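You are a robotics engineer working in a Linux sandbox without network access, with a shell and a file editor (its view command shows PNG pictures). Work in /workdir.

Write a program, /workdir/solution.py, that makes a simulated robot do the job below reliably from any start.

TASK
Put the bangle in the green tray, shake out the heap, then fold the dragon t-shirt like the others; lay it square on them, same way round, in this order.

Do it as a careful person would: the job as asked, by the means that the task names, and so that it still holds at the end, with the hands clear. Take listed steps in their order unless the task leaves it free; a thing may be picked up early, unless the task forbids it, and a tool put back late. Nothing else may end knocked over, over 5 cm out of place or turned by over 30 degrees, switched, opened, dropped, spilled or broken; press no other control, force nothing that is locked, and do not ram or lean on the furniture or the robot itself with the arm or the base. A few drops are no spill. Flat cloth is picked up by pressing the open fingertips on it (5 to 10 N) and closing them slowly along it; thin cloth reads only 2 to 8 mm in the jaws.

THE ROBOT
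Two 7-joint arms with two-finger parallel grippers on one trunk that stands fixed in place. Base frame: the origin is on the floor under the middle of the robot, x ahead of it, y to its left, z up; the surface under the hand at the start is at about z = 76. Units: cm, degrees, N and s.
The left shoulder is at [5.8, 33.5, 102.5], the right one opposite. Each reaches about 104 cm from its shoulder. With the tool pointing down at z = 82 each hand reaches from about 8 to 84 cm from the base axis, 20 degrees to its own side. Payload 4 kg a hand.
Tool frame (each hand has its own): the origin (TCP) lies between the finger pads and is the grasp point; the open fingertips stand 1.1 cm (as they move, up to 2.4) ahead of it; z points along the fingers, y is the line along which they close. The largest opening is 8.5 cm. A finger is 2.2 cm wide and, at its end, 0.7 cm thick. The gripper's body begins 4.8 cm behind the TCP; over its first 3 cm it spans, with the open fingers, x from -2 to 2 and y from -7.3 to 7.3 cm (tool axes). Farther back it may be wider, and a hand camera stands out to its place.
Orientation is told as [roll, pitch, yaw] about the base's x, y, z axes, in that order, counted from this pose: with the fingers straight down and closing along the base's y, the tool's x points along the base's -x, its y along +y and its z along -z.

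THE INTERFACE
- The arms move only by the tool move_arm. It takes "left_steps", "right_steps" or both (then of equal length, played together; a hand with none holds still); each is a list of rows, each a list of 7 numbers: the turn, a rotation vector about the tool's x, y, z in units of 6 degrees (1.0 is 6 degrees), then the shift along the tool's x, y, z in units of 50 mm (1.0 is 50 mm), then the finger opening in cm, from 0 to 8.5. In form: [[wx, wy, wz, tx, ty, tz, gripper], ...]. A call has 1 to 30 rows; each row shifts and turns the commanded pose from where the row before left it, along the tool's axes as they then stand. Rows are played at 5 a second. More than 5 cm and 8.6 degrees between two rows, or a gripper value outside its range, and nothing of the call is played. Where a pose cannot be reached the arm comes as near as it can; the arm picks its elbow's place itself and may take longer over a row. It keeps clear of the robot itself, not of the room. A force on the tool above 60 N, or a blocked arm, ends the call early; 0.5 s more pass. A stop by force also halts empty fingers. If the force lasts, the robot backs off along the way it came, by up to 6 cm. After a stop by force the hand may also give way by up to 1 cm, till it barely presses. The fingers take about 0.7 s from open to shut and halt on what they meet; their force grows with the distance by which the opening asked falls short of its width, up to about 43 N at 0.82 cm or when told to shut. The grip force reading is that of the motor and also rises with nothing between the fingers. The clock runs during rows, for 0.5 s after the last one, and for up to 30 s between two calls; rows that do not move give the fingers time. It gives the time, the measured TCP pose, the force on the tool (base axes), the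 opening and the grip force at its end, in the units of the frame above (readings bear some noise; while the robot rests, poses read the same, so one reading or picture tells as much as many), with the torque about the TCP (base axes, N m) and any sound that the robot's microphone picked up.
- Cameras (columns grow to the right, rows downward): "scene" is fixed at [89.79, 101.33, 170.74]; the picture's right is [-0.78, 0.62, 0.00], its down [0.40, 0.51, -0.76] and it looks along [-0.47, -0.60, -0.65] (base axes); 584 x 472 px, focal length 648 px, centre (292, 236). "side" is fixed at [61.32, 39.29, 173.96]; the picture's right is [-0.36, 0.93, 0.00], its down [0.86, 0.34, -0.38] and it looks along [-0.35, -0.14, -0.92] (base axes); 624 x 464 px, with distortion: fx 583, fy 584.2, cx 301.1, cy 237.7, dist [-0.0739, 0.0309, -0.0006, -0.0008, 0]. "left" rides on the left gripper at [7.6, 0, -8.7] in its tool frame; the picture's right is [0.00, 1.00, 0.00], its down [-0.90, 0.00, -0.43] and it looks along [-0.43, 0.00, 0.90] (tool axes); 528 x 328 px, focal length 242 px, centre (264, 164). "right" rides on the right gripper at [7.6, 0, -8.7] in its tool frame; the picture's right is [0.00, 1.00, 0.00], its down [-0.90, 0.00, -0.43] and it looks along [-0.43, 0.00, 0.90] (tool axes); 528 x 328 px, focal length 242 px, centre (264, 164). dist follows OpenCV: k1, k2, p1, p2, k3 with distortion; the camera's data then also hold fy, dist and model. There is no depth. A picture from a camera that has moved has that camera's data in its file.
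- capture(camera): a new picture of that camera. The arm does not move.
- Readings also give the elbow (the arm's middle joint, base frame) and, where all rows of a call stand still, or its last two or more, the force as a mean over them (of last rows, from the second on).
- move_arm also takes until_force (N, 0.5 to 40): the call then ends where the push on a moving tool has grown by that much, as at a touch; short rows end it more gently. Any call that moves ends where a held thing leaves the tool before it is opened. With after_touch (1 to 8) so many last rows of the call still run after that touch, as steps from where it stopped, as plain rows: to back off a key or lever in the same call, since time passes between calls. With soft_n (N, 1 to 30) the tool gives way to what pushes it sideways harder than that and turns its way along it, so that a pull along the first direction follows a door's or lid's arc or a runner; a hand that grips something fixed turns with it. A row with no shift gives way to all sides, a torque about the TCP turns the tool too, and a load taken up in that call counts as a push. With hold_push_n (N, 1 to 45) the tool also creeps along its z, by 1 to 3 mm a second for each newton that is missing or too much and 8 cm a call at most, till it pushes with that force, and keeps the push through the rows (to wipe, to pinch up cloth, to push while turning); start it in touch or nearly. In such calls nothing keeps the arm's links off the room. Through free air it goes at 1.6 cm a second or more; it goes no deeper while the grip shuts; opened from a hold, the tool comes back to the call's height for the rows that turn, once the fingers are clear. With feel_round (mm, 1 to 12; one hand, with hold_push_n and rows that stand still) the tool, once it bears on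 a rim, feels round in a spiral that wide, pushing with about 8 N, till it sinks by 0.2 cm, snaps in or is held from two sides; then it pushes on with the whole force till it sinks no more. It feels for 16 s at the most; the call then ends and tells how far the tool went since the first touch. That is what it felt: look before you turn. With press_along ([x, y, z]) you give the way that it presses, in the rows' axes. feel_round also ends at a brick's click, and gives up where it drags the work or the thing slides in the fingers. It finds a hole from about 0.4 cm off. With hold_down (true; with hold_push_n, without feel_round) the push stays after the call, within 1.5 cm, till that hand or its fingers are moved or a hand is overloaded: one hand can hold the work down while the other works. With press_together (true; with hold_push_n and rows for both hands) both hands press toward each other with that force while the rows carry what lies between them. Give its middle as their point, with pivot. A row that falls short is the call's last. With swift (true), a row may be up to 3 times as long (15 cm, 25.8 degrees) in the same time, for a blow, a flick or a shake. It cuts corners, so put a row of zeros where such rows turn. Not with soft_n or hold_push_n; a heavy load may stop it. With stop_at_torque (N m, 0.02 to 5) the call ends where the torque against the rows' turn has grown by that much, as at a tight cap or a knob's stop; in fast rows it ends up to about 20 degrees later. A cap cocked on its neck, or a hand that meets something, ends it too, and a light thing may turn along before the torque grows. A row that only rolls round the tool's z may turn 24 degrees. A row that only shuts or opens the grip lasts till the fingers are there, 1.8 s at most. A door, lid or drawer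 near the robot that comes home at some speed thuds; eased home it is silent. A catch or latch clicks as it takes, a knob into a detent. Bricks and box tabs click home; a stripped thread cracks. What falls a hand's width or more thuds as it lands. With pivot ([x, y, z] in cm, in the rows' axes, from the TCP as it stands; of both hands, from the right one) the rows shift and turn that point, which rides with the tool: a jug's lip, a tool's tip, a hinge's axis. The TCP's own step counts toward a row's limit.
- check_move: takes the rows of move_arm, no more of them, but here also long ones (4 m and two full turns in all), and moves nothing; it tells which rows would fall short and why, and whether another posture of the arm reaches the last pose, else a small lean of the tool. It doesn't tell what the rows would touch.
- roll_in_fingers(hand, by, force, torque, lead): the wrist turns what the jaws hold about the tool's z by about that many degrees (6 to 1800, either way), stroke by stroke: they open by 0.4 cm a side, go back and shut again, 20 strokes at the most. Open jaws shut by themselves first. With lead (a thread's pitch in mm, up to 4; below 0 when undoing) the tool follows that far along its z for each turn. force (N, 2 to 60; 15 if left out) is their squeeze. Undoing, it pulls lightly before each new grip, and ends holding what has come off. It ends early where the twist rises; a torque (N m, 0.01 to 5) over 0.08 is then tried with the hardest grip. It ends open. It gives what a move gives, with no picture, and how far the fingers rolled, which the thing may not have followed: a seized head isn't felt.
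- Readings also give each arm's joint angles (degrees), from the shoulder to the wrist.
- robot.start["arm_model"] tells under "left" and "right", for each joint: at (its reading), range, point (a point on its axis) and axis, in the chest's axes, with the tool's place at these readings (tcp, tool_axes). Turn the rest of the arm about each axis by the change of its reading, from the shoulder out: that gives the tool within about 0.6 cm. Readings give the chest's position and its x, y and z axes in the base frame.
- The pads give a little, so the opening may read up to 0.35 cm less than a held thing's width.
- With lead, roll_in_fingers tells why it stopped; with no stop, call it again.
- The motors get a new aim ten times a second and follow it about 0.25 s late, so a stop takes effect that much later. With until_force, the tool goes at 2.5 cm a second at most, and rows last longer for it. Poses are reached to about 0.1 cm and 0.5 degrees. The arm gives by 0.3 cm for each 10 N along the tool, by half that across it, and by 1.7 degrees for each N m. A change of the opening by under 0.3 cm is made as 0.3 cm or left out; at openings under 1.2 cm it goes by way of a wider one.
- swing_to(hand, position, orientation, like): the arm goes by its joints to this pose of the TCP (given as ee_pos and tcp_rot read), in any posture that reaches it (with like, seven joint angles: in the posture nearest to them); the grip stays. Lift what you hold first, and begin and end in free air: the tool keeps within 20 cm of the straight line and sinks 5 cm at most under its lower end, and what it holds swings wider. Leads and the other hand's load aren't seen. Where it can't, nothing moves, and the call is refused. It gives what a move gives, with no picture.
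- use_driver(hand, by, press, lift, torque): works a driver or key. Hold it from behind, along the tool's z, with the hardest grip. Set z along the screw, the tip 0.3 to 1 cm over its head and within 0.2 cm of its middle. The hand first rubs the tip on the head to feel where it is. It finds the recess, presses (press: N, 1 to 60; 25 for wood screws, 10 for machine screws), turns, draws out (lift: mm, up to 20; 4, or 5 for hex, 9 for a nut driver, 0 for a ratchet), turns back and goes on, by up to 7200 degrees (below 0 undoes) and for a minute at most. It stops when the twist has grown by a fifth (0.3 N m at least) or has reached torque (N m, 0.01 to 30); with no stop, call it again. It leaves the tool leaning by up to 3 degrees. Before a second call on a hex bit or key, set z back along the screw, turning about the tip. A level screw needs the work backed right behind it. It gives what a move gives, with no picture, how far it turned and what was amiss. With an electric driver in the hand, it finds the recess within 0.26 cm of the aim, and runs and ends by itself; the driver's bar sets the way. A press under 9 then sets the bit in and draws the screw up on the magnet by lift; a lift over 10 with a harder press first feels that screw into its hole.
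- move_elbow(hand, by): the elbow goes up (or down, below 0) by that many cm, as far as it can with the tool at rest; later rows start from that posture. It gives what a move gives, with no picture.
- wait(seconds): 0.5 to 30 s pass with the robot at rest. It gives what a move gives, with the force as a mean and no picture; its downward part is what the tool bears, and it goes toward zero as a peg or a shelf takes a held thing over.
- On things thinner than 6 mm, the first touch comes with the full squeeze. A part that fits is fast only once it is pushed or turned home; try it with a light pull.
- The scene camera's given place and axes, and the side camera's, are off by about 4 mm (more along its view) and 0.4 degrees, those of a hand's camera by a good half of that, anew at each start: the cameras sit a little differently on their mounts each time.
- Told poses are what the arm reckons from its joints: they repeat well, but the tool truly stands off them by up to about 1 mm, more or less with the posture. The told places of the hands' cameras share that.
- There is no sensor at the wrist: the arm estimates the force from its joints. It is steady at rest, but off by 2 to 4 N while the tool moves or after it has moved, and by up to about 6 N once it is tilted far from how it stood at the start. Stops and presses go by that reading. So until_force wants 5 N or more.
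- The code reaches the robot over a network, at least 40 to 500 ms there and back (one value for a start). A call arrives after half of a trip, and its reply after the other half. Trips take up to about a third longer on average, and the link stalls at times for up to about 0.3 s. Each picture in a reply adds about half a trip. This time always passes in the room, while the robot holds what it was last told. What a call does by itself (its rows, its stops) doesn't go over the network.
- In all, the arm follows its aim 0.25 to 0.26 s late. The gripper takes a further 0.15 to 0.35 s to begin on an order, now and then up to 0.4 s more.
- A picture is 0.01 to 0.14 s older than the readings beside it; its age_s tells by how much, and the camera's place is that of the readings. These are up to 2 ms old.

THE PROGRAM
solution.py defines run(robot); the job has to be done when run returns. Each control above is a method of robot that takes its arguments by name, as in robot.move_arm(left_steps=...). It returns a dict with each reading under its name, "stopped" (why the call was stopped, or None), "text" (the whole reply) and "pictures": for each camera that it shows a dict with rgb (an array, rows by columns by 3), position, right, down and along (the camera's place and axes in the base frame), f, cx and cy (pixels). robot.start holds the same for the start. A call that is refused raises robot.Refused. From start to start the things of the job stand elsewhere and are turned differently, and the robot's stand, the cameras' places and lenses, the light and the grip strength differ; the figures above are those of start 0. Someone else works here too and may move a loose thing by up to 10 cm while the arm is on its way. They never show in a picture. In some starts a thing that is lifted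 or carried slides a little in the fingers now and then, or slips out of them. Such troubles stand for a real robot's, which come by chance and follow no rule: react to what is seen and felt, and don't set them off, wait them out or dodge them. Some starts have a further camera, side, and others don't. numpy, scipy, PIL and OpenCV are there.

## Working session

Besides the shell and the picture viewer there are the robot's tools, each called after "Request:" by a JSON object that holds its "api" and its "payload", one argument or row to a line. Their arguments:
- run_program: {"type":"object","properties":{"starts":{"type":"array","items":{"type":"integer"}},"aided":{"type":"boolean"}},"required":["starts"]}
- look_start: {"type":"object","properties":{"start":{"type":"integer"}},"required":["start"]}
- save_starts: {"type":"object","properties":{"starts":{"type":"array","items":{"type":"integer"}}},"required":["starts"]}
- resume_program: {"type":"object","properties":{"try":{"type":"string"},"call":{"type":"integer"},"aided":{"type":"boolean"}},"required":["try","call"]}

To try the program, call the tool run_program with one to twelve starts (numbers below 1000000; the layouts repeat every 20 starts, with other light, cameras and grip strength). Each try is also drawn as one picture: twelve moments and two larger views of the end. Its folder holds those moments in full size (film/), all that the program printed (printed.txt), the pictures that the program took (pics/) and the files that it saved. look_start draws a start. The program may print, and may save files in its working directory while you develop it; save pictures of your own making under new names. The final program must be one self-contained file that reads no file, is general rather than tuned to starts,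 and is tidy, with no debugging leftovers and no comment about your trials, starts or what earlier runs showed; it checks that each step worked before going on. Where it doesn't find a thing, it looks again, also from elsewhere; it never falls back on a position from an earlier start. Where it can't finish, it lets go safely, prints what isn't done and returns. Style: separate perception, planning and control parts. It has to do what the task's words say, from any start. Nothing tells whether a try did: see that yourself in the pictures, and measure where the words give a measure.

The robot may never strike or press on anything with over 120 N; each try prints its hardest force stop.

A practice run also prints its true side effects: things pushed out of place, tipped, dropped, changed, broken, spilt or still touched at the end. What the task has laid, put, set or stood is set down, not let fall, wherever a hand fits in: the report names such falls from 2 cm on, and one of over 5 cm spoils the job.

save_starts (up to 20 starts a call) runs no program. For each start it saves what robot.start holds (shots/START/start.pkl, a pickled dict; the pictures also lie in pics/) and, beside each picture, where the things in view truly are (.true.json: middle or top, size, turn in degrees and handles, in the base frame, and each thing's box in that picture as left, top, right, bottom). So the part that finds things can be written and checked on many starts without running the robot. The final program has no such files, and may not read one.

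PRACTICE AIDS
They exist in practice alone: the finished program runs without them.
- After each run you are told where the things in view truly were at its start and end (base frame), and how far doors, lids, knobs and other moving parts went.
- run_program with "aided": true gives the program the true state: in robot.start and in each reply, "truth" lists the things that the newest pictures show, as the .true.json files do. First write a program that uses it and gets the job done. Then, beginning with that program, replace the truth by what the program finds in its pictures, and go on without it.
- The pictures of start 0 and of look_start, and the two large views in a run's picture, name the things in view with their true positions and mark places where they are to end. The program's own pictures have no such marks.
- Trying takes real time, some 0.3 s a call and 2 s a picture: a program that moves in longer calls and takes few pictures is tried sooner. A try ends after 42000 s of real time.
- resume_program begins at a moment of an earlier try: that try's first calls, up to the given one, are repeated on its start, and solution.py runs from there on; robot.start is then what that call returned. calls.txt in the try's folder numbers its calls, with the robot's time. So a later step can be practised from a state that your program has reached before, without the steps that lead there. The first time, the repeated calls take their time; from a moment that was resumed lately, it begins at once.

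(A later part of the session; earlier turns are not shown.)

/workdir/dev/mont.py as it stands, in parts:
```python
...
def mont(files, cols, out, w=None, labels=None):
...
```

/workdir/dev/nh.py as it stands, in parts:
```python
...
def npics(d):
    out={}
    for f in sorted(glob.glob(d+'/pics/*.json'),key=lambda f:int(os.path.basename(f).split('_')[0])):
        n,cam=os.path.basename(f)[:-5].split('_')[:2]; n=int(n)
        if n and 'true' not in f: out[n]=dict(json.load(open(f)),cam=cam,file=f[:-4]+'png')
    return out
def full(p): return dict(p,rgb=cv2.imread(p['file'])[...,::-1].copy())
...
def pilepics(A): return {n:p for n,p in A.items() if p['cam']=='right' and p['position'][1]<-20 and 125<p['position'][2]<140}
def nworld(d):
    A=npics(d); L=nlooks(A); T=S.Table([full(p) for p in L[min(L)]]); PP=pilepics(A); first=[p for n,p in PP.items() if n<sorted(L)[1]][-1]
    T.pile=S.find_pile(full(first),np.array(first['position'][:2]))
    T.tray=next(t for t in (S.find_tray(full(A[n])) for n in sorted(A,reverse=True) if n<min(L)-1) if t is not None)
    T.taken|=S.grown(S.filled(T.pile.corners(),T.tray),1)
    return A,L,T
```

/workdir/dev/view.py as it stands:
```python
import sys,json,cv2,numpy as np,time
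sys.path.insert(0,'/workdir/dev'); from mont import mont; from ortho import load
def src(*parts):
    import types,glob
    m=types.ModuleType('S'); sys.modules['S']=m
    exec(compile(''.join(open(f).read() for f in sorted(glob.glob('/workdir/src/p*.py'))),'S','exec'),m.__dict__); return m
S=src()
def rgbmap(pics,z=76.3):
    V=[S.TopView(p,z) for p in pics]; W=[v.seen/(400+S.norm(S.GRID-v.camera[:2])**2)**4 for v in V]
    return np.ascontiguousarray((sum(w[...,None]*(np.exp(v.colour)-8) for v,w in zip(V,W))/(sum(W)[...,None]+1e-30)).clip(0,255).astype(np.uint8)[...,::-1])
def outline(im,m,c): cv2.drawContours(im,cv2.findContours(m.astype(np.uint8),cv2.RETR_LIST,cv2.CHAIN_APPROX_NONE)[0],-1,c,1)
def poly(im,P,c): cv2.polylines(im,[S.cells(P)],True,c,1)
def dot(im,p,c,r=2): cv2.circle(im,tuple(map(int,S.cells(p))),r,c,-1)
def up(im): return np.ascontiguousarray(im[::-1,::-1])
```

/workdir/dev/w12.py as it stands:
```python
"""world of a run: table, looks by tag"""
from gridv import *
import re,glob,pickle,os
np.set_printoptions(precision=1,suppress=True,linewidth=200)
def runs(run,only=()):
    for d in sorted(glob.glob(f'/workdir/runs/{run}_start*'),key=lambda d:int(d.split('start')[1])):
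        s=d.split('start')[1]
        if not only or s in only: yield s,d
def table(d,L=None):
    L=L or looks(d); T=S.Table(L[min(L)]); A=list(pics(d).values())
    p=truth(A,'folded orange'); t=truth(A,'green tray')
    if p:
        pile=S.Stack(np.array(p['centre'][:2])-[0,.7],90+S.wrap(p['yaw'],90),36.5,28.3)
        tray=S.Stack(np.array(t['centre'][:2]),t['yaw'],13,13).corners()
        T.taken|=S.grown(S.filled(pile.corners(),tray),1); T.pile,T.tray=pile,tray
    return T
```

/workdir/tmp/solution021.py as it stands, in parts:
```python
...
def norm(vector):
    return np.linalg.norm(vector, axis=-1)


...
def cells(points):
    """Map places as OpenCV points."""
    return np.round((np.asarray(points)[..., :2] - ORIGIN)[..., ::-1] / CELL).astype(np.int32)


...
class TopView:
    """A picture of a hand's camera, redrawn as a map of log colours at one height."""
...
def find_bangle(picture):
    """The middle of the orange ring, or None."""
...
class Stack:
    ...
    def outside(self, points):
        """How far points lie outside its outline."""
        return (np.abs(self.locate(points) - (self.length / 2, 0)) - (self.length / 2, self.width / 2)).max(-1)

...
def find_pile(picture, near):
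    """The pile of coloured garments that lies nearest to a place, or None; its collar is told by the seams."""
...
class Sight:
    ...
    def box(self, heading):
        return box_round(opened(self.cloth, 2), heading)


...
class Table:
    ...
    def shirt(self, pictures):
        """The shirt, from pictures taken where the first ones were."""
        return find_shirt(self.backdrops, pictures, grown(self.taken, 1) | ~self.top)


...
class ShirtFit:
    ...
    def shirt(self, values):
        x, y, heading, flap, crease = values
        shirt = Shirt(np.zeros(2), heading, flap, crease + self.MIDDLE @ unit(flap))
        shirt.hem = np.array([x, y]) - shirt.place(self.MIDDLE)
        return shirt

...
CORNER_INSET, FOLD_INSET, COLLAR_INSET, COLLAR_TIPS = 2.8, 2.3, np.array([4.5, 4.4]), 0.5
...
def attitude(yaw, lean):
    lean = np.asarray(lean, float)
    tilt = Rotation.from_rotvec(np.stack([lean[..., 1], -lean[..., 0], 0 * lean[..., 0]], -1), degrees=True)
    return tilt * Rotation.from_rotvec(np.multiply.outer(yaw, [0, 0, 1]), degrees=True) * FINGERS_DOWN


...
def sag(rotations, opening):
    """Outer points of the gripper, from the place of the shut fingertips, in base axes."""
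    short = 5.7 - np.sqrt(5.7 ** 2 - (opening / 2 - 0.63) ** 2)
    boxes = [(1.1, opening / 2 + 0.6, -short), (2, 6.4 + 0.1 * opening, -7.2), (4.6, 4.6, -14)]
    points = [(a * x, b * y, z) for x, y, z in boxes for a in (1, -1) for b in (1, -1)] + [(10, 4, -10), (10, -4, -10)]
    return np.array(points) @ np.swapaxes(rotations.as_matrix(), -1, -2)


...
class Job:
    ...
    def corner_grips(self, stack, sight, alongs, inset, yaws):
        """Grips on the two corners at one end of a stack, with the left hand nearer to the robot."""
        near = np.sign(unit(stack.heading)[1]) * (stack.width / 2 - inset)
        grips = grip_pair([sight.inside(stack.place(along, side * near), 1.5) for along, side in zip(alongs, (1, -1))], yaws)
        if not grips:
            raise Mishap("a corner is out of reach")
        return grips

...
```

```bash
cd /workdir; cat dev/e25.py; echo ------; cat dev/e26.py; echo ------; cat dev/nh.py; echo -----; cat dev/ed.py; cat dev/build.sh; ls runs | tail -5; ls runs/* | tail -30
```

```text
from nh import *
ims=[];lab=[]; W={}
for a in sys.argv[2:]:
    r,s,k=a.split(':'); k=int(k); s,d=next(runs(r,[s]))
    if d not in W: W[d]=nworld(d)
    A,L,T=W[d]; room=S.Room(T,T.pile,T.tray)
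    g=T.shirt([full(p) for p in L[k]]); strip=g.box(-90)
    job=S.Job.__new__(S.Job); job.room=room; job.pile=T.pile
    grips=job.corner_grips(strip,g,2*[strip.length-S.COLLAR_INSET[1]],S.COLLAR_INSET[0],2*[strip.heading+90])
    c=strip.place(strip.length-4,0)
    im,to=framed([full(L[k][1])],c,0,(-24,16),(-24,20),14,77.5,False); im=(255*(im/255.)**1.3).astype(np.uint8); loc=lambda q:to((np.asarray(q)[...,:2]-c)[...,::-1])
    for p in loc(S.GRID[g.cloth&~S.grown(g.cloth,-.34)])[::2]: cv2.circle(im,tuple(map(int,p)),1,(0,130,0),-1)
    cv2.polylines(im,[loc(T.pile.corners())],True,(255,0,0),1); cv2.polylines(im,[loc(strip.corners())],True,(0,200,0),1)
    for h,p in grips.items():
        rot=S.attitude(p.yaw,p.lean); pts=p.point+S.sag(rot,5.5)
        for j,col in ((0,(0,0,255)),(4,(255,0,255))): cv2.polylines(im,[loc(pts[[j,j+1,j+3,j+2]])],True,col,1)
        print(a,h,p.point[:2],'yaw %.0f lean %.0f'%(p.yaw,S.norm(p.lean)),room.admits(p),'tips from pile %.1f'%T.pile.outside(pts[:4]).min(),'knuckles %.1f z %.1f'%(T.pile.outside(pts[4:8]).min(),pts[4:8,2].min()))
    ims.append(im); lab.append(a)
mont(ims,int(sys.argv[1]),'/workdir/tmp/m.png',None,lab)
------
from nh import *
s,d=next(runs('021',['137'])); A=npics(d); ims=[];lab=[]
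keys=[k for k in sorted(A) if A[k]['cam']=='left' and (k<36 or k>287)]
for k in keys:
    p=full(A[k]); b=S.find_bangle(p); t=S.find_tray(p); print(k,np.round(p['position']),b,t is not None and t.mean(0))
    ims.append(p['rgb'][...,::-1].copy()); lab.append(str(k))
mont(ims,4,'/workdir/tmp/m.png',None,lab)
------
"""helpers for runs without hooks"""
from w12 import *
def npics(d):
    out={}
    for f in sorted(glob.glob(d+'/pics/*.json'),key=lambda f:int(os.path.basename(f).split('_')[0])):
        n,cam=os.path.basename(f)[:-5].split('_')[:2]; n=int(n)
        if n and 'true' not in f: out[n]=dict(json.load(open(f)),cam=cam,file=f[:-4]+'png')
    return out
def full(p): return dict(p,rgb=cv2.imread(p['file'])[...,::-1].copy())
def nlooks(A): return {n+1:[A[n+1],A[n]] for n in A if A[n]['cam']=='right' and S.norm(np.array(A[n]['position'])-(56,-7,145))<3 and n+1 in A}
def pilepics(A): return {n:p for n,p in A.items() if p['cam']=='right' and p['position'][1]<-20 and 125<p['position'][2]<140}
def nworld(d):
    A=npics(d); L=nlooks(A); T=S.Table([full(p) for p in L[min(L)]]); PP=pilepics(A); first=[p for n,p in PP.items() if n<sorted(L)[1]][-1]
    T.pile=S.find_pile(full(first),np.array(first['position'][:2]))
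    T.tray=next(t for t in (S.find_tray(full(A[n])) for n in sorted(A,reverse=True) if n<min(L)-1) if t is not None)
    T.taken|=S.grown(S.filled(T.pile.corners(),T.tray),1)
    return A,L,T
-----
P0,P1,P2,P3,P4=['/workdir/src/'+n for n in ('p0_head.py','p1_perception.py','p2_planning.py','p3_control.py','p4_job.py')]
def sub(path, old, new, n=1):
    s=open(path).read(); assert s.count(old)>=1,(path,old[:60]); open(path,'w').write(s.replace(old,new) if n==0 else s.replace(old,new,n))
def between(path, a, b, new):
    s=open(path).read(); i=s.index(a); j=s.index(b,i) if b else len(s); open(path,'w').write(s[:i]+new+s[j:])
#!/bin/sh
cd /workdir; if [ "$1" = final ]; then cat src/p*.py > solution.py; else cat src/p*.py dev/hooks.py $1 > solution.py; fi; python3 -c "import ast;ast.parse(open('solution.py').read())"; wc -l solution.py
021_start134
021_start136
021_start137
021_start138
021_start139
calls.txt
film
film.png
pics
printed.txt
solution.py

runs/021_start137:
calls.txt
film
film.png
pics
printed.txt
solution.py

runs/021_start138:
calls.txt
film
film.png
pics
printed.txt
solution.py

runs/021_start139:
calls.txt
film
film.png
pics
printed.txt
solution.py
```

```bash
cd /workdir; cat dev/mock.py; echo -----; cat dev/mock_steps.py
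```

```text
"""kinematic dry run: no cloth, catches code errors, unreachable rows and arms that come near each other"""
import sys,os; os.environ['OMP_NUM_THREADS']='1'; sys.path.insert(0,'/workdir/dev')
from ik import ik,K,to_rpy,rpy,Rot,pickle,json,np,HANDS,reach
from view import S,load
def tag():
    f=sys._getframe(2); names=[]
    while f:
        if type(f.f_locals.get('self')).__name__ in ('Job','Arms') and f.f_code.co_name not in ('play','order','move','fold_shirt'): names.append(f.f_code.co_name)
        f=f.f_back
    return '.'.join(names[::-1])
class Mock:
    class Refused(Exception): pass
    def __init__(s,n):
        s.start=pickle.load(open(f'/workdir/shots/{n}/start.pkl','rb')); s.out=[]
        s.q={h:np.array(s.start[h+'_joint angles']) for h in HANDS}; s.g={h:8.5 for h in HANDS}; s.t=0
    def read(s):
        r=dict(stopped=None,text='',time_s=s.t,pictures={})
        for h in HANDS:
            p,R,P,_=K[h].fk(s.q[h]); r.update({h+'_ee_pos':p.round(2).tolist(),h+'_tcp_rot':to_rpy(R).round(1).tolist(),h+'_force':[0,0,0],h+'_finger_gap':max(s.g[h],.5),h+'_joint angles':s.q[h].round(1).tolist(),h+'_grip_force':0,h+'_elbow':P[3].tolist()})
        return r
    def pts(s,h):
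        p,R,P,_=K[h].fk(s.q[h]); c=[P[0],P[1],P[3],P[5],p-6*R[:,2]]
        return np.vstack([np.linspace(a,b,9) for a,b in zip(c,c[1:])])
    def swing_to(s,hand,position,orientation,like):
        s.q[hand],e,a,_=reach(hand,position,rpy(*orientation),np.array(like,float)); s.t+=8; return s.read()
    def move_arm(s,left_steps=None,right_steps=None,swift=False,**kw):
        rows={h:r for h,r in zip(HANDS,(left_steps,right_steps)) if r}; n=len(next(iter(rows.values()))); assert n<=30
        st={h:list(K[h].fk(s.q[h])[:2]) for h in rows}; worst=(0,); gap=99
        for k in range(n):
            for h in rows:
                r=np.array(rows[h][k]); m=3 if swift else 1; p,R=st[h]
                assert np.linalg.norm(r[:3])*6<=8.6*m and np.linalg.norm(r[3:6])<=m and 0<=r[6]<=8.5,r
                p=p+R@r[3:6]*5; R=R@Rot.from_rotvec(r[:3]*6,degrees=True).as_matrix(); s.g[h]=r[6]; st[h]=[p,R]
                s.q[h],e,a,_=ik(h,p,R,s.q[h],15)
                if e>.5 or a>2: worst=max(worst,(float(round(e+a/4,1)),h[0],k,n,p.round().astype(int).tolist(),s.q[h].round().astype(int).tolist()))
            D=S.norm(s.pts('left')[:,None]-s.pts('right'))
            if D.min()<gap: gap=D.min(); i,j=np.unravel_index(D.argmin(),D.shape); where=f'row {k}/{n} links {i/9:.1f},{j/9:.1f} at {s.pts("left")[i].astype(int).tolist()} q{[s.q[h].astype(int).tolist()[:4] for h in HANDS]}'
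        s.t+=n*.2+.7
        if worst[0]: s.out.append(f'  SHORT {tag()} {worst}')
        if gap<14: s.out.append(f'  NEAR {tag()} {gap:.1f} {where}')
        return s.read()
    def move_elbow(s,hand,by): return s.read()
    def wait(s,seconds): s.t+=seconds; return s.read()
    def capture(s,camera): s.t+=.3; return dict(pictures={camera:s.start['pictures'][camera]},stopped=None,text='')
def world(n):
    r=f'/workdir/runs/00{5+n//10}_start{n}'; P=load(r,'ref'); T=S.Table(P)
    tr={t['name']:t for p in P for t in p['meta']['truth']}
    T.taken&=S.norm(S.GRID-tr['bangle']['centre'][:2])>7; t=tr['bangle tray']; tray=S.Stack(np.array(t['top'][:2]),t['yaw'],12,12).corners()
    T.taken=S.opened(T.taken,1)|S.filled(tray); T.top=(S.GRID[...,0]<104)&(S.GRID[...,0]>T.edge)
    return T,S.find_pile(load(r,'pile')[0],S.GRID[T.heap].mean(0)),np.array(tr['bangle']['centre'][:2]),tray
def sight(*polys):
    m=S.filled(*[p for p in polys if len(p)]); return S.Sight(m,m&False,m|True)
def main(n):
    m=Mock(n); job=S.Job(m); T,pile,b,tray=world(n); A=job.arms
    exec(open('/workdir/dev/mock_steps.py').read(),dict(globals(),**locals()))
    return f'{n} t={m.t:.0f}'+';'.join(m.out)+'\n'
def safe(n):
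    try: return main(n)
    except Exception: import traceback; return f'{n} '+' '.join(traceback.format_exc()[-170:].split())+'\n'
if __name__=='__main__':
    from multiprocessing import Pool
    print(*Pool(os.cpu_count()).map(safe,[int(a) for a in sys.argv[1:]] or range(20)),sep='')
-----
_p=A.pinch
def pinch(grips,*a,**k):
    _p(grips,*a,**k); t=tag()
    if os.environ.get('V'): m.out.append('\n   '+t[:12]+' '+' '.join('%s%s y%d l%s>%s'%(h[0],grips[h].point[:2].astype(int).tolist(),grips[h].yaw,grips[h].lean.astype(int).tolist(),A.pose(h).lean.astype(int).tolist()) for h in sorted(grips)))
    if max(S.norm(g.lean-A.pose(h).lean) for h,g in grips.items())>3: m.out.append(' LEAN '+t)
A.pinch=pinch
for h in HANDS: A.swing(h,S.LOOKOUT[h])
job.search(lambda p:1,'x'); job.search(lambda p:1,'x',b); S.follow_tray=lambda p,c:c; job.search(lambda p:1,'x'); job.look()
job.table,job.room,job.pile=T,S.Room(T,pile,tray),pile; A.floor=job.room.floor; job.pile_home=S.replace(pile,middle=pile.middle+[0,3]); R=job.room
job.take_heap(sight(S.hull(T.heap)))
g=sight(R.for_line().place([(3,1),(15,-45),(3,-76),(-3,-76),(-15,-45),(-3,1)]))
seen=[g,g]; job.see_shirt=lambda:(job.look(),seen.pop(0))[1]
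job.shake_out(); job.look()
f=R.for_spread(77); sh=S.Shirt(np.zeros(2),f.heading-138,-48); sh.crease=np.array([-24,0])@S.unit(sh.flap); sh.hem=f.place((39,0))-sh.place((-24,0))
g=sight(*sh.parts()); hold=S.side_holds(sh,g,R)
if not hold: m.out.append('  no side hold')
else: job.lay_by_side(*hold); job.look()
sh=R.for_shirt(pile.width); sh.crease=26; sh.face_up=True; g=sight(*sh.parts()); job.lay_by_side(*S.side_holds(sh,g,R)); job.look()
sh.face_up=False; assert S.ready_to_fold(sh,g,R,28.2,0)
sl=S.sleeve_fold(sh,g,R)
m.out.append('  head %d sleeve %s'%(sh.heading,sl and round(S.norm(sl[1]['right'][-1].point-sl[0]['right'].point))))
body=S.cut(S.cut(S.OUTLINE,S.unit(0),13.5),S.unit(180),25); st=S.Stack(sh.place((0,33.3)),sh.heading,66.7,pile.width-1); pk=R.for_packet(st,pile)
seen=[sight(sh.place(body)),sight(st.corners()),sight(pk.corners())]
strip,g=job.fold_sides(sh,g)
keep=S.find_pile,S.find_on_pile,S.find_hem,S.untidiness
un=[0,5,5]
S.find_pile=lambda *a:pile; S.find_on_pile=lambda *a:sight(pile.corners()); S.find_hem=lambda p,l:np.array([l.place(l.length+1,9),l.place(l.length,-15)]); S.untidiness=lambda *a:(keep[3](*a),un.pop(0))[1]
job.shake_out=job.draw_out
try: job.fold_across(strip,g); job.stack_up(1); job.look()
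finally: S.find_pile,S.find_on_pile,S.find_hem,S.untidiness=keep
```

```bash
cd /workdir/dev; python3 e25.py 4 021:132:201 021:132:326 021:132:601 020:114:423 020:114:187 020:114:305 020:118:119 020:113:211 2>&1 | tail -30; cat n_chain.py; cat n_stage.py
```

```text
021:132:201 right [79.3 -6. ] yaw 5 lean 15 True tips from pile 9.9 knuckles 7.9 z 82.4
021:132:201 left [63.3 -7.7] yaw -5 lean 60 True tips from pile 2.0 knuckles -0.9 z 77.9
021:132:326 right [77.7 -6.7] yaw 5 lean 12 True tips from pile 8.6 knuckles 6.6 z 82.6
021:132:326 left [60.7 -7.7] yaw -10 lean 50 True tips from pile 2.1 knuckles -0.6 z 79.1
021:132:601 right [80.  -7.3] yaw 6 lean 15 True tips from pile 10.4 knuckles 8.7 z 82.4
021:132:601 left [62.7 -8. ] yaw -9 lean 52 True tips from pile 1.7 knuckles -1.0 z 78.9
020:114:423 right [ 76. -16.] yaw 1 lean 4 True tips from pile 6.1 knuckles 4.8 z 83.0
020:114:423 left [ 58.3 -16.7] yaw -29 lean 42 True tips from pile 2.7 knuckles 1.5 z 80.0
020:114:187 right [ 77.3 -15. ] yaw 2 lean 7 True tips from pile 7.5 knuckles 5.8 z 82.9
020:114:187 left [ 60.3 -15.7] yaw -23 lean 45 True tips from pile 3.6 knuckles 2.0 z 79.7
020:114:305 right [ 75. -14.] yaw -7 lean 3 True tips from pile 5.0 knuckles 3.0 z 83.1
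020:114:305 left [ 59.3 -12. ] yaw -17 lean 44 True tips from pile 7.2 knuckles 5.0 z 79.8
020:118:119 right [ 77.  -25.3] yaw -0 lean 3 True tips from pile 7.3 knuckles 5.9 z 83.1
020:118:119 left [ 60.  -25.3] yaw -35 lean 46 True tips from pile 3.5 knuckles 3.1 z 79.6
020:113:211 right [ 79.  -10.7] yaw 4 lean 11 True tips from pile 9.5 knuckles 7.4 z 82.7
020:113:211 left [ 61.7 -11.7] yaw -16 lean 49 True tips from pile 2.5 knuckles 0.5 z 79.2
"""n_chain.py RUN starts: for each packet laid on the pile, the looks before it; saved to tmp/chain_RUN.pkl"""
from nh import *
out=[]
for s,d in runs(sys.argv[1],sys.argv[2:]):
    A,L,T=nworld(d); PP=pilepics(A); keys=sorted(L)
    # cross folds: a right-camera picture that is neither a lookout nor a pile view
    hems=[n for n,p in A.items() if p['cam']=='right' and n+1 not in L and n not in PP and n>keys[0]]
    for h in hems:
        pre=[k for k in keys if k<h][-3:]; post=[k for k in keys if k>h][:1]
        if not post: continue
        sights=[T.shirt([full(p) for p in L[k]]) for k in pre+post]
        shirt=S.ShirtFit(sights[0]).best()
        nxt=[k for k in keys if k>post[0]][:1] or [1e9]
        on=[n for n in PP if post[0]<n<nxt[0]]; before=[n for n in PP if n<post[0]][-1]
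        fl=None
        if on:
            b=full(PP[before]); pile=S.find_pile(b,np.array(b['position'][:2])); g=S.find_on_pile(b,full(PP[on[0]]),pile)
            fl=g and S.flaws(g,pile)
        neck=S.neck_offset(sights[0].cloth,shirt.hem,shirt.heading,np.arange(-14,1))
        ft=S.flaws(sights[3],T.pile)
        print(s,pre,post,'hd %.0f misfit %.3f crease %.1f flap %.0f neck %.2f'%(shirt.heading,shirt.misfit,shirt.crease,shirt.flap%360,neck),'| table collar %.1f print %.1f'%(ft['collar'],ft['print']),'| pile',fl and 'collar %.1f print %.1f w %.1f'%(fl['collar'],fl['print'],fl['width']),flush=True)
        out.append(dict(s=s,d=d,keys=pre+post,L=[L[k] for k in pre+post],sights=[{k:np.packbits(getattr(g,k)) for k in('cloth','ink','seen')} for g in sights],shirt=shirt.__dict__,pile=T.pile.__dict__,fl=fl,ft=ft,neck=neck))
pickle.dump(out,open(f'/workdir/tmp/chain_{sys.argv[1]}.pkl','wb'))
"""n_stage.py RUN idx...: flat, after first fold, strip, in the shirt's frame"""
from nh import *
C=pickle.load(open(f'/workdir/tmp/chain_{sys.argv[1]}.pkl','rb')); ims=[];lab=[]
def sight(c,i): return S.Sight(*[np.unpackbits(c['sights'][i][k]).reshape(S.GRID.shape[:2])>0 for k in('cloth','ink','seen')])
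if __name__=='__main__':
  for i in map(int,sys.argv[2:]):
    c=C[i]; shirt=S.Shirt(**c['shirt']); w=c['pile']['width']; g0,g1,g2=[sight(c,k) for k in range(3)]
    loc=lambda p:np.stack([(p-shirt.hem)@S.unit(shirt.heading+90),(p-shirt.hem)@S.unit(shirt.heading)],-1)
    first=S.far_crease(shirt,g0,w); second=S.near_crease(first,g1,w)
    for k in range(3):
        im,to=framed([full(p) for p in c['L'][k]],shirt.hem,shirt.heading,(-38,38) if k==0 else (-38,22) if k==1 else (-22,22),(-5,72),7,grid=False)
        im=(255*(im/255.)**2.2).astype(np.uint8)
        if k==0:
            for part in shirt.parts():
                if len(part): cv2.polylines(im,[to(loc(part))],True,(0,150,0),1)
        cv2.polylines(im,[to(loc(first))],False,(255,0,0),1)
        if k and second is not None: cv2.polylines(im,[to(loc(second))],False,(0,0,255),1)
        ims.append(im)
    row=np.hstack(ims[-3:]); ims[-3:]=[row]; lab.append(f"{i} {c['s']}:{c['keys'][0]} "+('collar %.1f print %.1f'%(c['fl']['collar'],c['fl']['print']) if c['fl'] else ''))
  mont(ims,2,'/workdir/tmp/m.png',None,lab)
```

View /workdir/tmp/m.png

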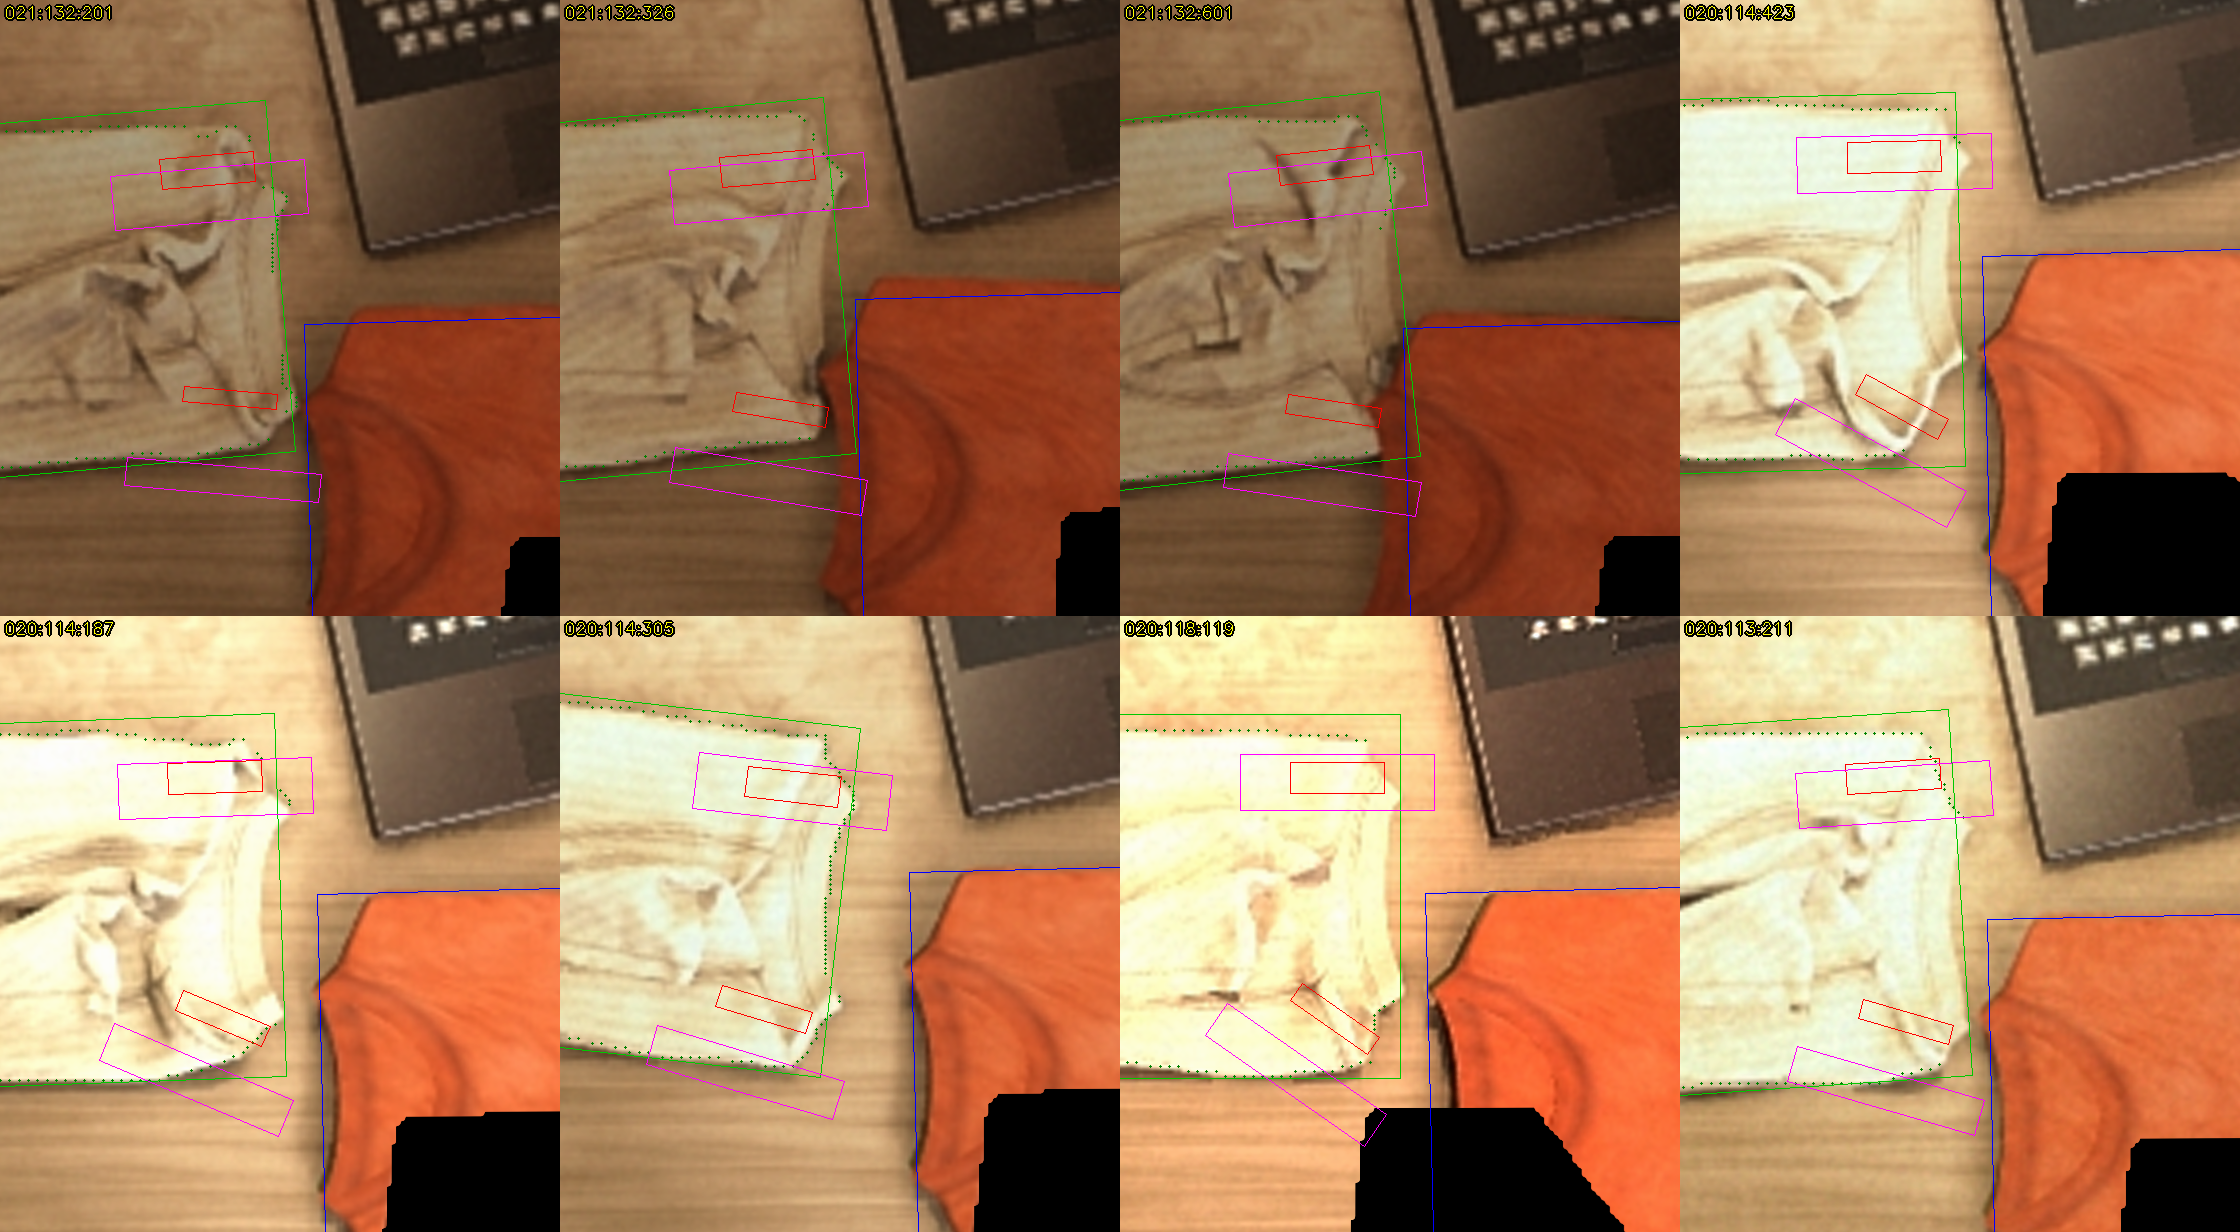

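```bash
cd /workdir/dev; cat n_calls.py; head -c 1500 ../runs/021_start132/calls.txt; echo; grep -n -i "stop" ../runs/02[01]_start*/calls.txt | cut -c1-260 | grep -v "until\|grown" | head -40
```

```text
from nh import *
s,d=next(runs(sys.argv[1],sys.argv[2:3])); A=npics(d); lo,hi=map(int,sys.argv[3:5])
lines=[l.split() for l in open(d+'/calls.txt')]; keys=iter(sorted(A)); t=0; o=[]; on=False
for l in lines:
    if l[3]=='capture':
        k=next(keys); on=lo<=k<=hi
        if on: o.append(f"\n[{k} {A[k]['cam']} call {l[0]} t={l[1]}]")
    elif on: o.append('%s+%.1f'%(l[3][:6] if l[3]!='move_arm' else '',float(l[1])-t))
    t=float(l[1])
print(*o)
1 8.8 s swing_to
2 17.5 s swing_to
3 19.9 s move_arm
4 20.2 s capture
5 21.5 s move_arm
6 21.8 s capture
7 24.0 s move_arm
8 24.3 s capture
9 27.1 s move_arm
10 27.4 s capture
11 29.2 s move_arm
12 31.9 s move_arm
13 33.5 s move_arm
14 35.0 s move_arm
15 35.3 s capture
16 38.0 s move_arm
17 38.3 s capture
18 40.7 s move_arm
19 42.5 s move_arm
20 44.2 s move_arm
21 46.9 s move_arm
22 47.2 s capture
23 48.6 s move_arm
24 49.0 s capture
25 52.0 s move_arm
26 52.3 s capture
27 55.2 s move_arm
28 55.5 s capture
29 56.0 s capture
30 59.3 s move_arm
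31 59.6 s capture
32 62.4 s move_arm
33 62.7 s capture
34 63.2 s capture
35 66.3 s move_arm
36 70.7 s move_arm
37 74.5 s move_arm
38 78.3 s move_arm
39 83.4 s move_arm
40 85.3 s move_arm
41 88.5 s move_arm
42 88.8 s capture
43 89.2 s capture
44 92.2 s move_arm
45 93.8 s move_arm
46 95.5 s move_arm
47 100.3 s move_arm
48 105.2 s move_arm
49 108.9 s move_arm
50 114.7 s move_arm
51 117.4 s move_arm
52 120.5 s move_arm
53 120.8 s capture
54 121.3 s capture
55 124.9 s move_arm
56 126.5 s move_arm
57 134.3 s move_arm
58 138.3 s move_arm
59 142.2 s move_arm
60 145.4 s move_arm
61 150.2 s move_arm
62 152.1 s move_arm
63 155.3 s move_arm
64 155.6 s capture
65 156.1 s capture
66 160.5 s move_arm
67 162.3 s move_arm
68 164.1 s move_arm
69 171.9 s move_arm
70 175.9 s move_arm
71 179.6 s move_arm
72 184.7 s move_arm
73 186.6 s move_arm
74 189.8 s move_arm
75 190.1 s capture
76 190.6 s capture
77 194.3 s move_arm
78 196.0 s move_arm
79 204.0 s move_ar
```

```bash
cd /workdir/dev; nproc; cat n_seq.py; cat w12.py | head -40; ls ../tmp/*.pkl
```

```text
2
from nh import *
out={}
for s,d in runs(sys.argv[1],sys.argv[2:]):
    A,L,T=nworld(d); line=[]
    for k in sorted(L)[2:]:
        try: g=T.shirt([full(p) for p in L[k]])
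        except S.GiveUp: continue
        if S.area(g.cloth)<1500: line.append(f'{k}:.'); continue
        f=S.ShirtFit(g).best()
        line.append(f"{k}:{'U' if f.face_up else 'D'}{'o' if S.lies_open(f) else 'f'}{1000*f.misfit:.0f}" if f.misfit<.16 else f'{k}:?')
    print(s,*line,flush=True)
"""world of a run: table, looks by tag"""
from gridv import *
import re,glob,pickle,os
np.set_printoptions(precision=1,suppress=True,linewidth=200)
def runs(run,only=()):
    for d in sorted(glob.glob(f'/workdir/runs/{run}_start*'),key=lambda d:int(d.split('start')[1])):
        s=d.split('start')[1]
        if not only or s in only: yield s,d
def table(d,L=None):
    L=L or looks(d); T=S.Table(L[min(L)]); A=list(pics(d).values())
    p=truth(A,'folded orange'); t=truth(A,'green tray')
    if p:
        pile=S.Stack(np.array(p['centre'][:2])-[0,.7],90+S.wrap(p['yaw'],90),36.5,28.3)
        tray=S.Stack(np.array(t['centre'][:2]),t['yaw'],13,13).corners()
        T.taken|=S.grown(S.filled(pile.corners(),tray),1); T.pile,T.tray=pile,tray
    return T
../tmp/chain_016.pkl
../tmp/chain_019.pkl
../tmp/chain_020.pkl
../tmp/necks.pkl
../tmp/truths.pkl
../tmp/ws.pkl
```

```bash
cd /workdir/dev; cat > e27.py <<'EOF'
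from nh import *
W={}
for a in sys.argv[1:]:
    r,s,k=a.split(':'); k=int(k); s,d=next(runs(r,[s]))
    if d not in W: W[d]=nworld(d)
    A,L,T=W[d]; PP=pilepics(A); b=full(PP[[n for n in PP if n<k][-1]]); pile=S.find_pile(b,np.array(b['position'][:2]))
    g=T.shirt([full(p) for p in L[k]]); strip=g.box(-90)
    job=S.Job.__new__(S.Job)
    print(a,'pile moved',pile.middle-T.pile.middle,'hd %.0f'%strip.heading)
    for turn in (0,15,30,45,60):
        grips=job.corner_grips(strip,g,2*[strip.length-S.COLLAR_INSET[1]],S.COLLAR_INSET[0],[strip.heading+90-turn,strip.heading+90])
        p=grips['left']; pts=p.point+S.sag(S.attitude(p.yaw,p.lean),5.5)
        print('   turn',turn,'yaw %.0f lean %.0f'%(p.yaw,S.norm(p.lean)),'tips %.1f'%pile.outside(pts[:4]).min(),'knuckles %.1f z %.1f'%(pile.outside(pts[4:8]).min(),pts[4:8,2].min()),'body %.1f z %.1f'%(pile.outside(pts[8:12]).min(),pts[8:12,2].min()))
EOF
python3 e27.py 021:132:201 021:132:326 021:132:601 020:114:423 020:114:187 020:118:119 020:113:211
```

```text
021:132:201 pile moved [0. 0.] hd -85
   turn 0 yaw -5 lean 60 tips 2.0 knuckles -0.9 z 77.9 body 1.9 z 79.0
   turn 15 yaw -10 lean 61 tips 2.1 knuckles -0.4 z 77.7 body 2.9 z 78.8Traceback (most recent call last):
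  File "/workdir/dev/e27.py", line 11, in <module>
    grips=job.corner_grips(strip,g,2*[strip.length-S.COLLAR_INSET[1]],S.COLLAR_INSET[0],[strip.heading+90-turn,strip.heading+90])
  File "S", line 1482, in corner_grips
S.Mishap: a corner is out of reach
```

```bash
cd /workdir/dev; cat > e28.py <<'EOF'
from nh import *
s,d=next(runs('021',['137'])); A=npics(d); ims=[];lab=[]
b=np.array(S.find_bangle(full(A[35])))
for k in (26,28,30,293,295,297,299,35):
    p=full(A[k]); v=S.TopView(p,S.TABLE+1.1); c=S.cells(b); sl=np.s_[c[1]-30:c[1]+30,c[0]-30:c[0]+30]
    rgb=(np.exp(v.colour)-8).clip(0,255).astype(np.uint8)[...,::-1][sl]
    red=cv2.cvtColor((128+400*v.redness[sl]).clip(0,255).astype(np.uint8),cv2.COLOR_GRAY2BGR)
    m=cv2.cvtColor((255*(v.redness[sl]>.18)).astype(np.uint8),cv2.COLOR_GRAY2BGR)
    ims.append(cv2.resize(np.hstack([rgb,red,m]),None,fx=4,fy=4,interpolation=cv2.INTER_NEAREST)); lab.append(f'{k} {S.find_bangle(p)}')
mont(ims,2,'/workdir/tmp/m.png',None,lab)
EOF
python3 e28.py
```

```text
(no output)
```

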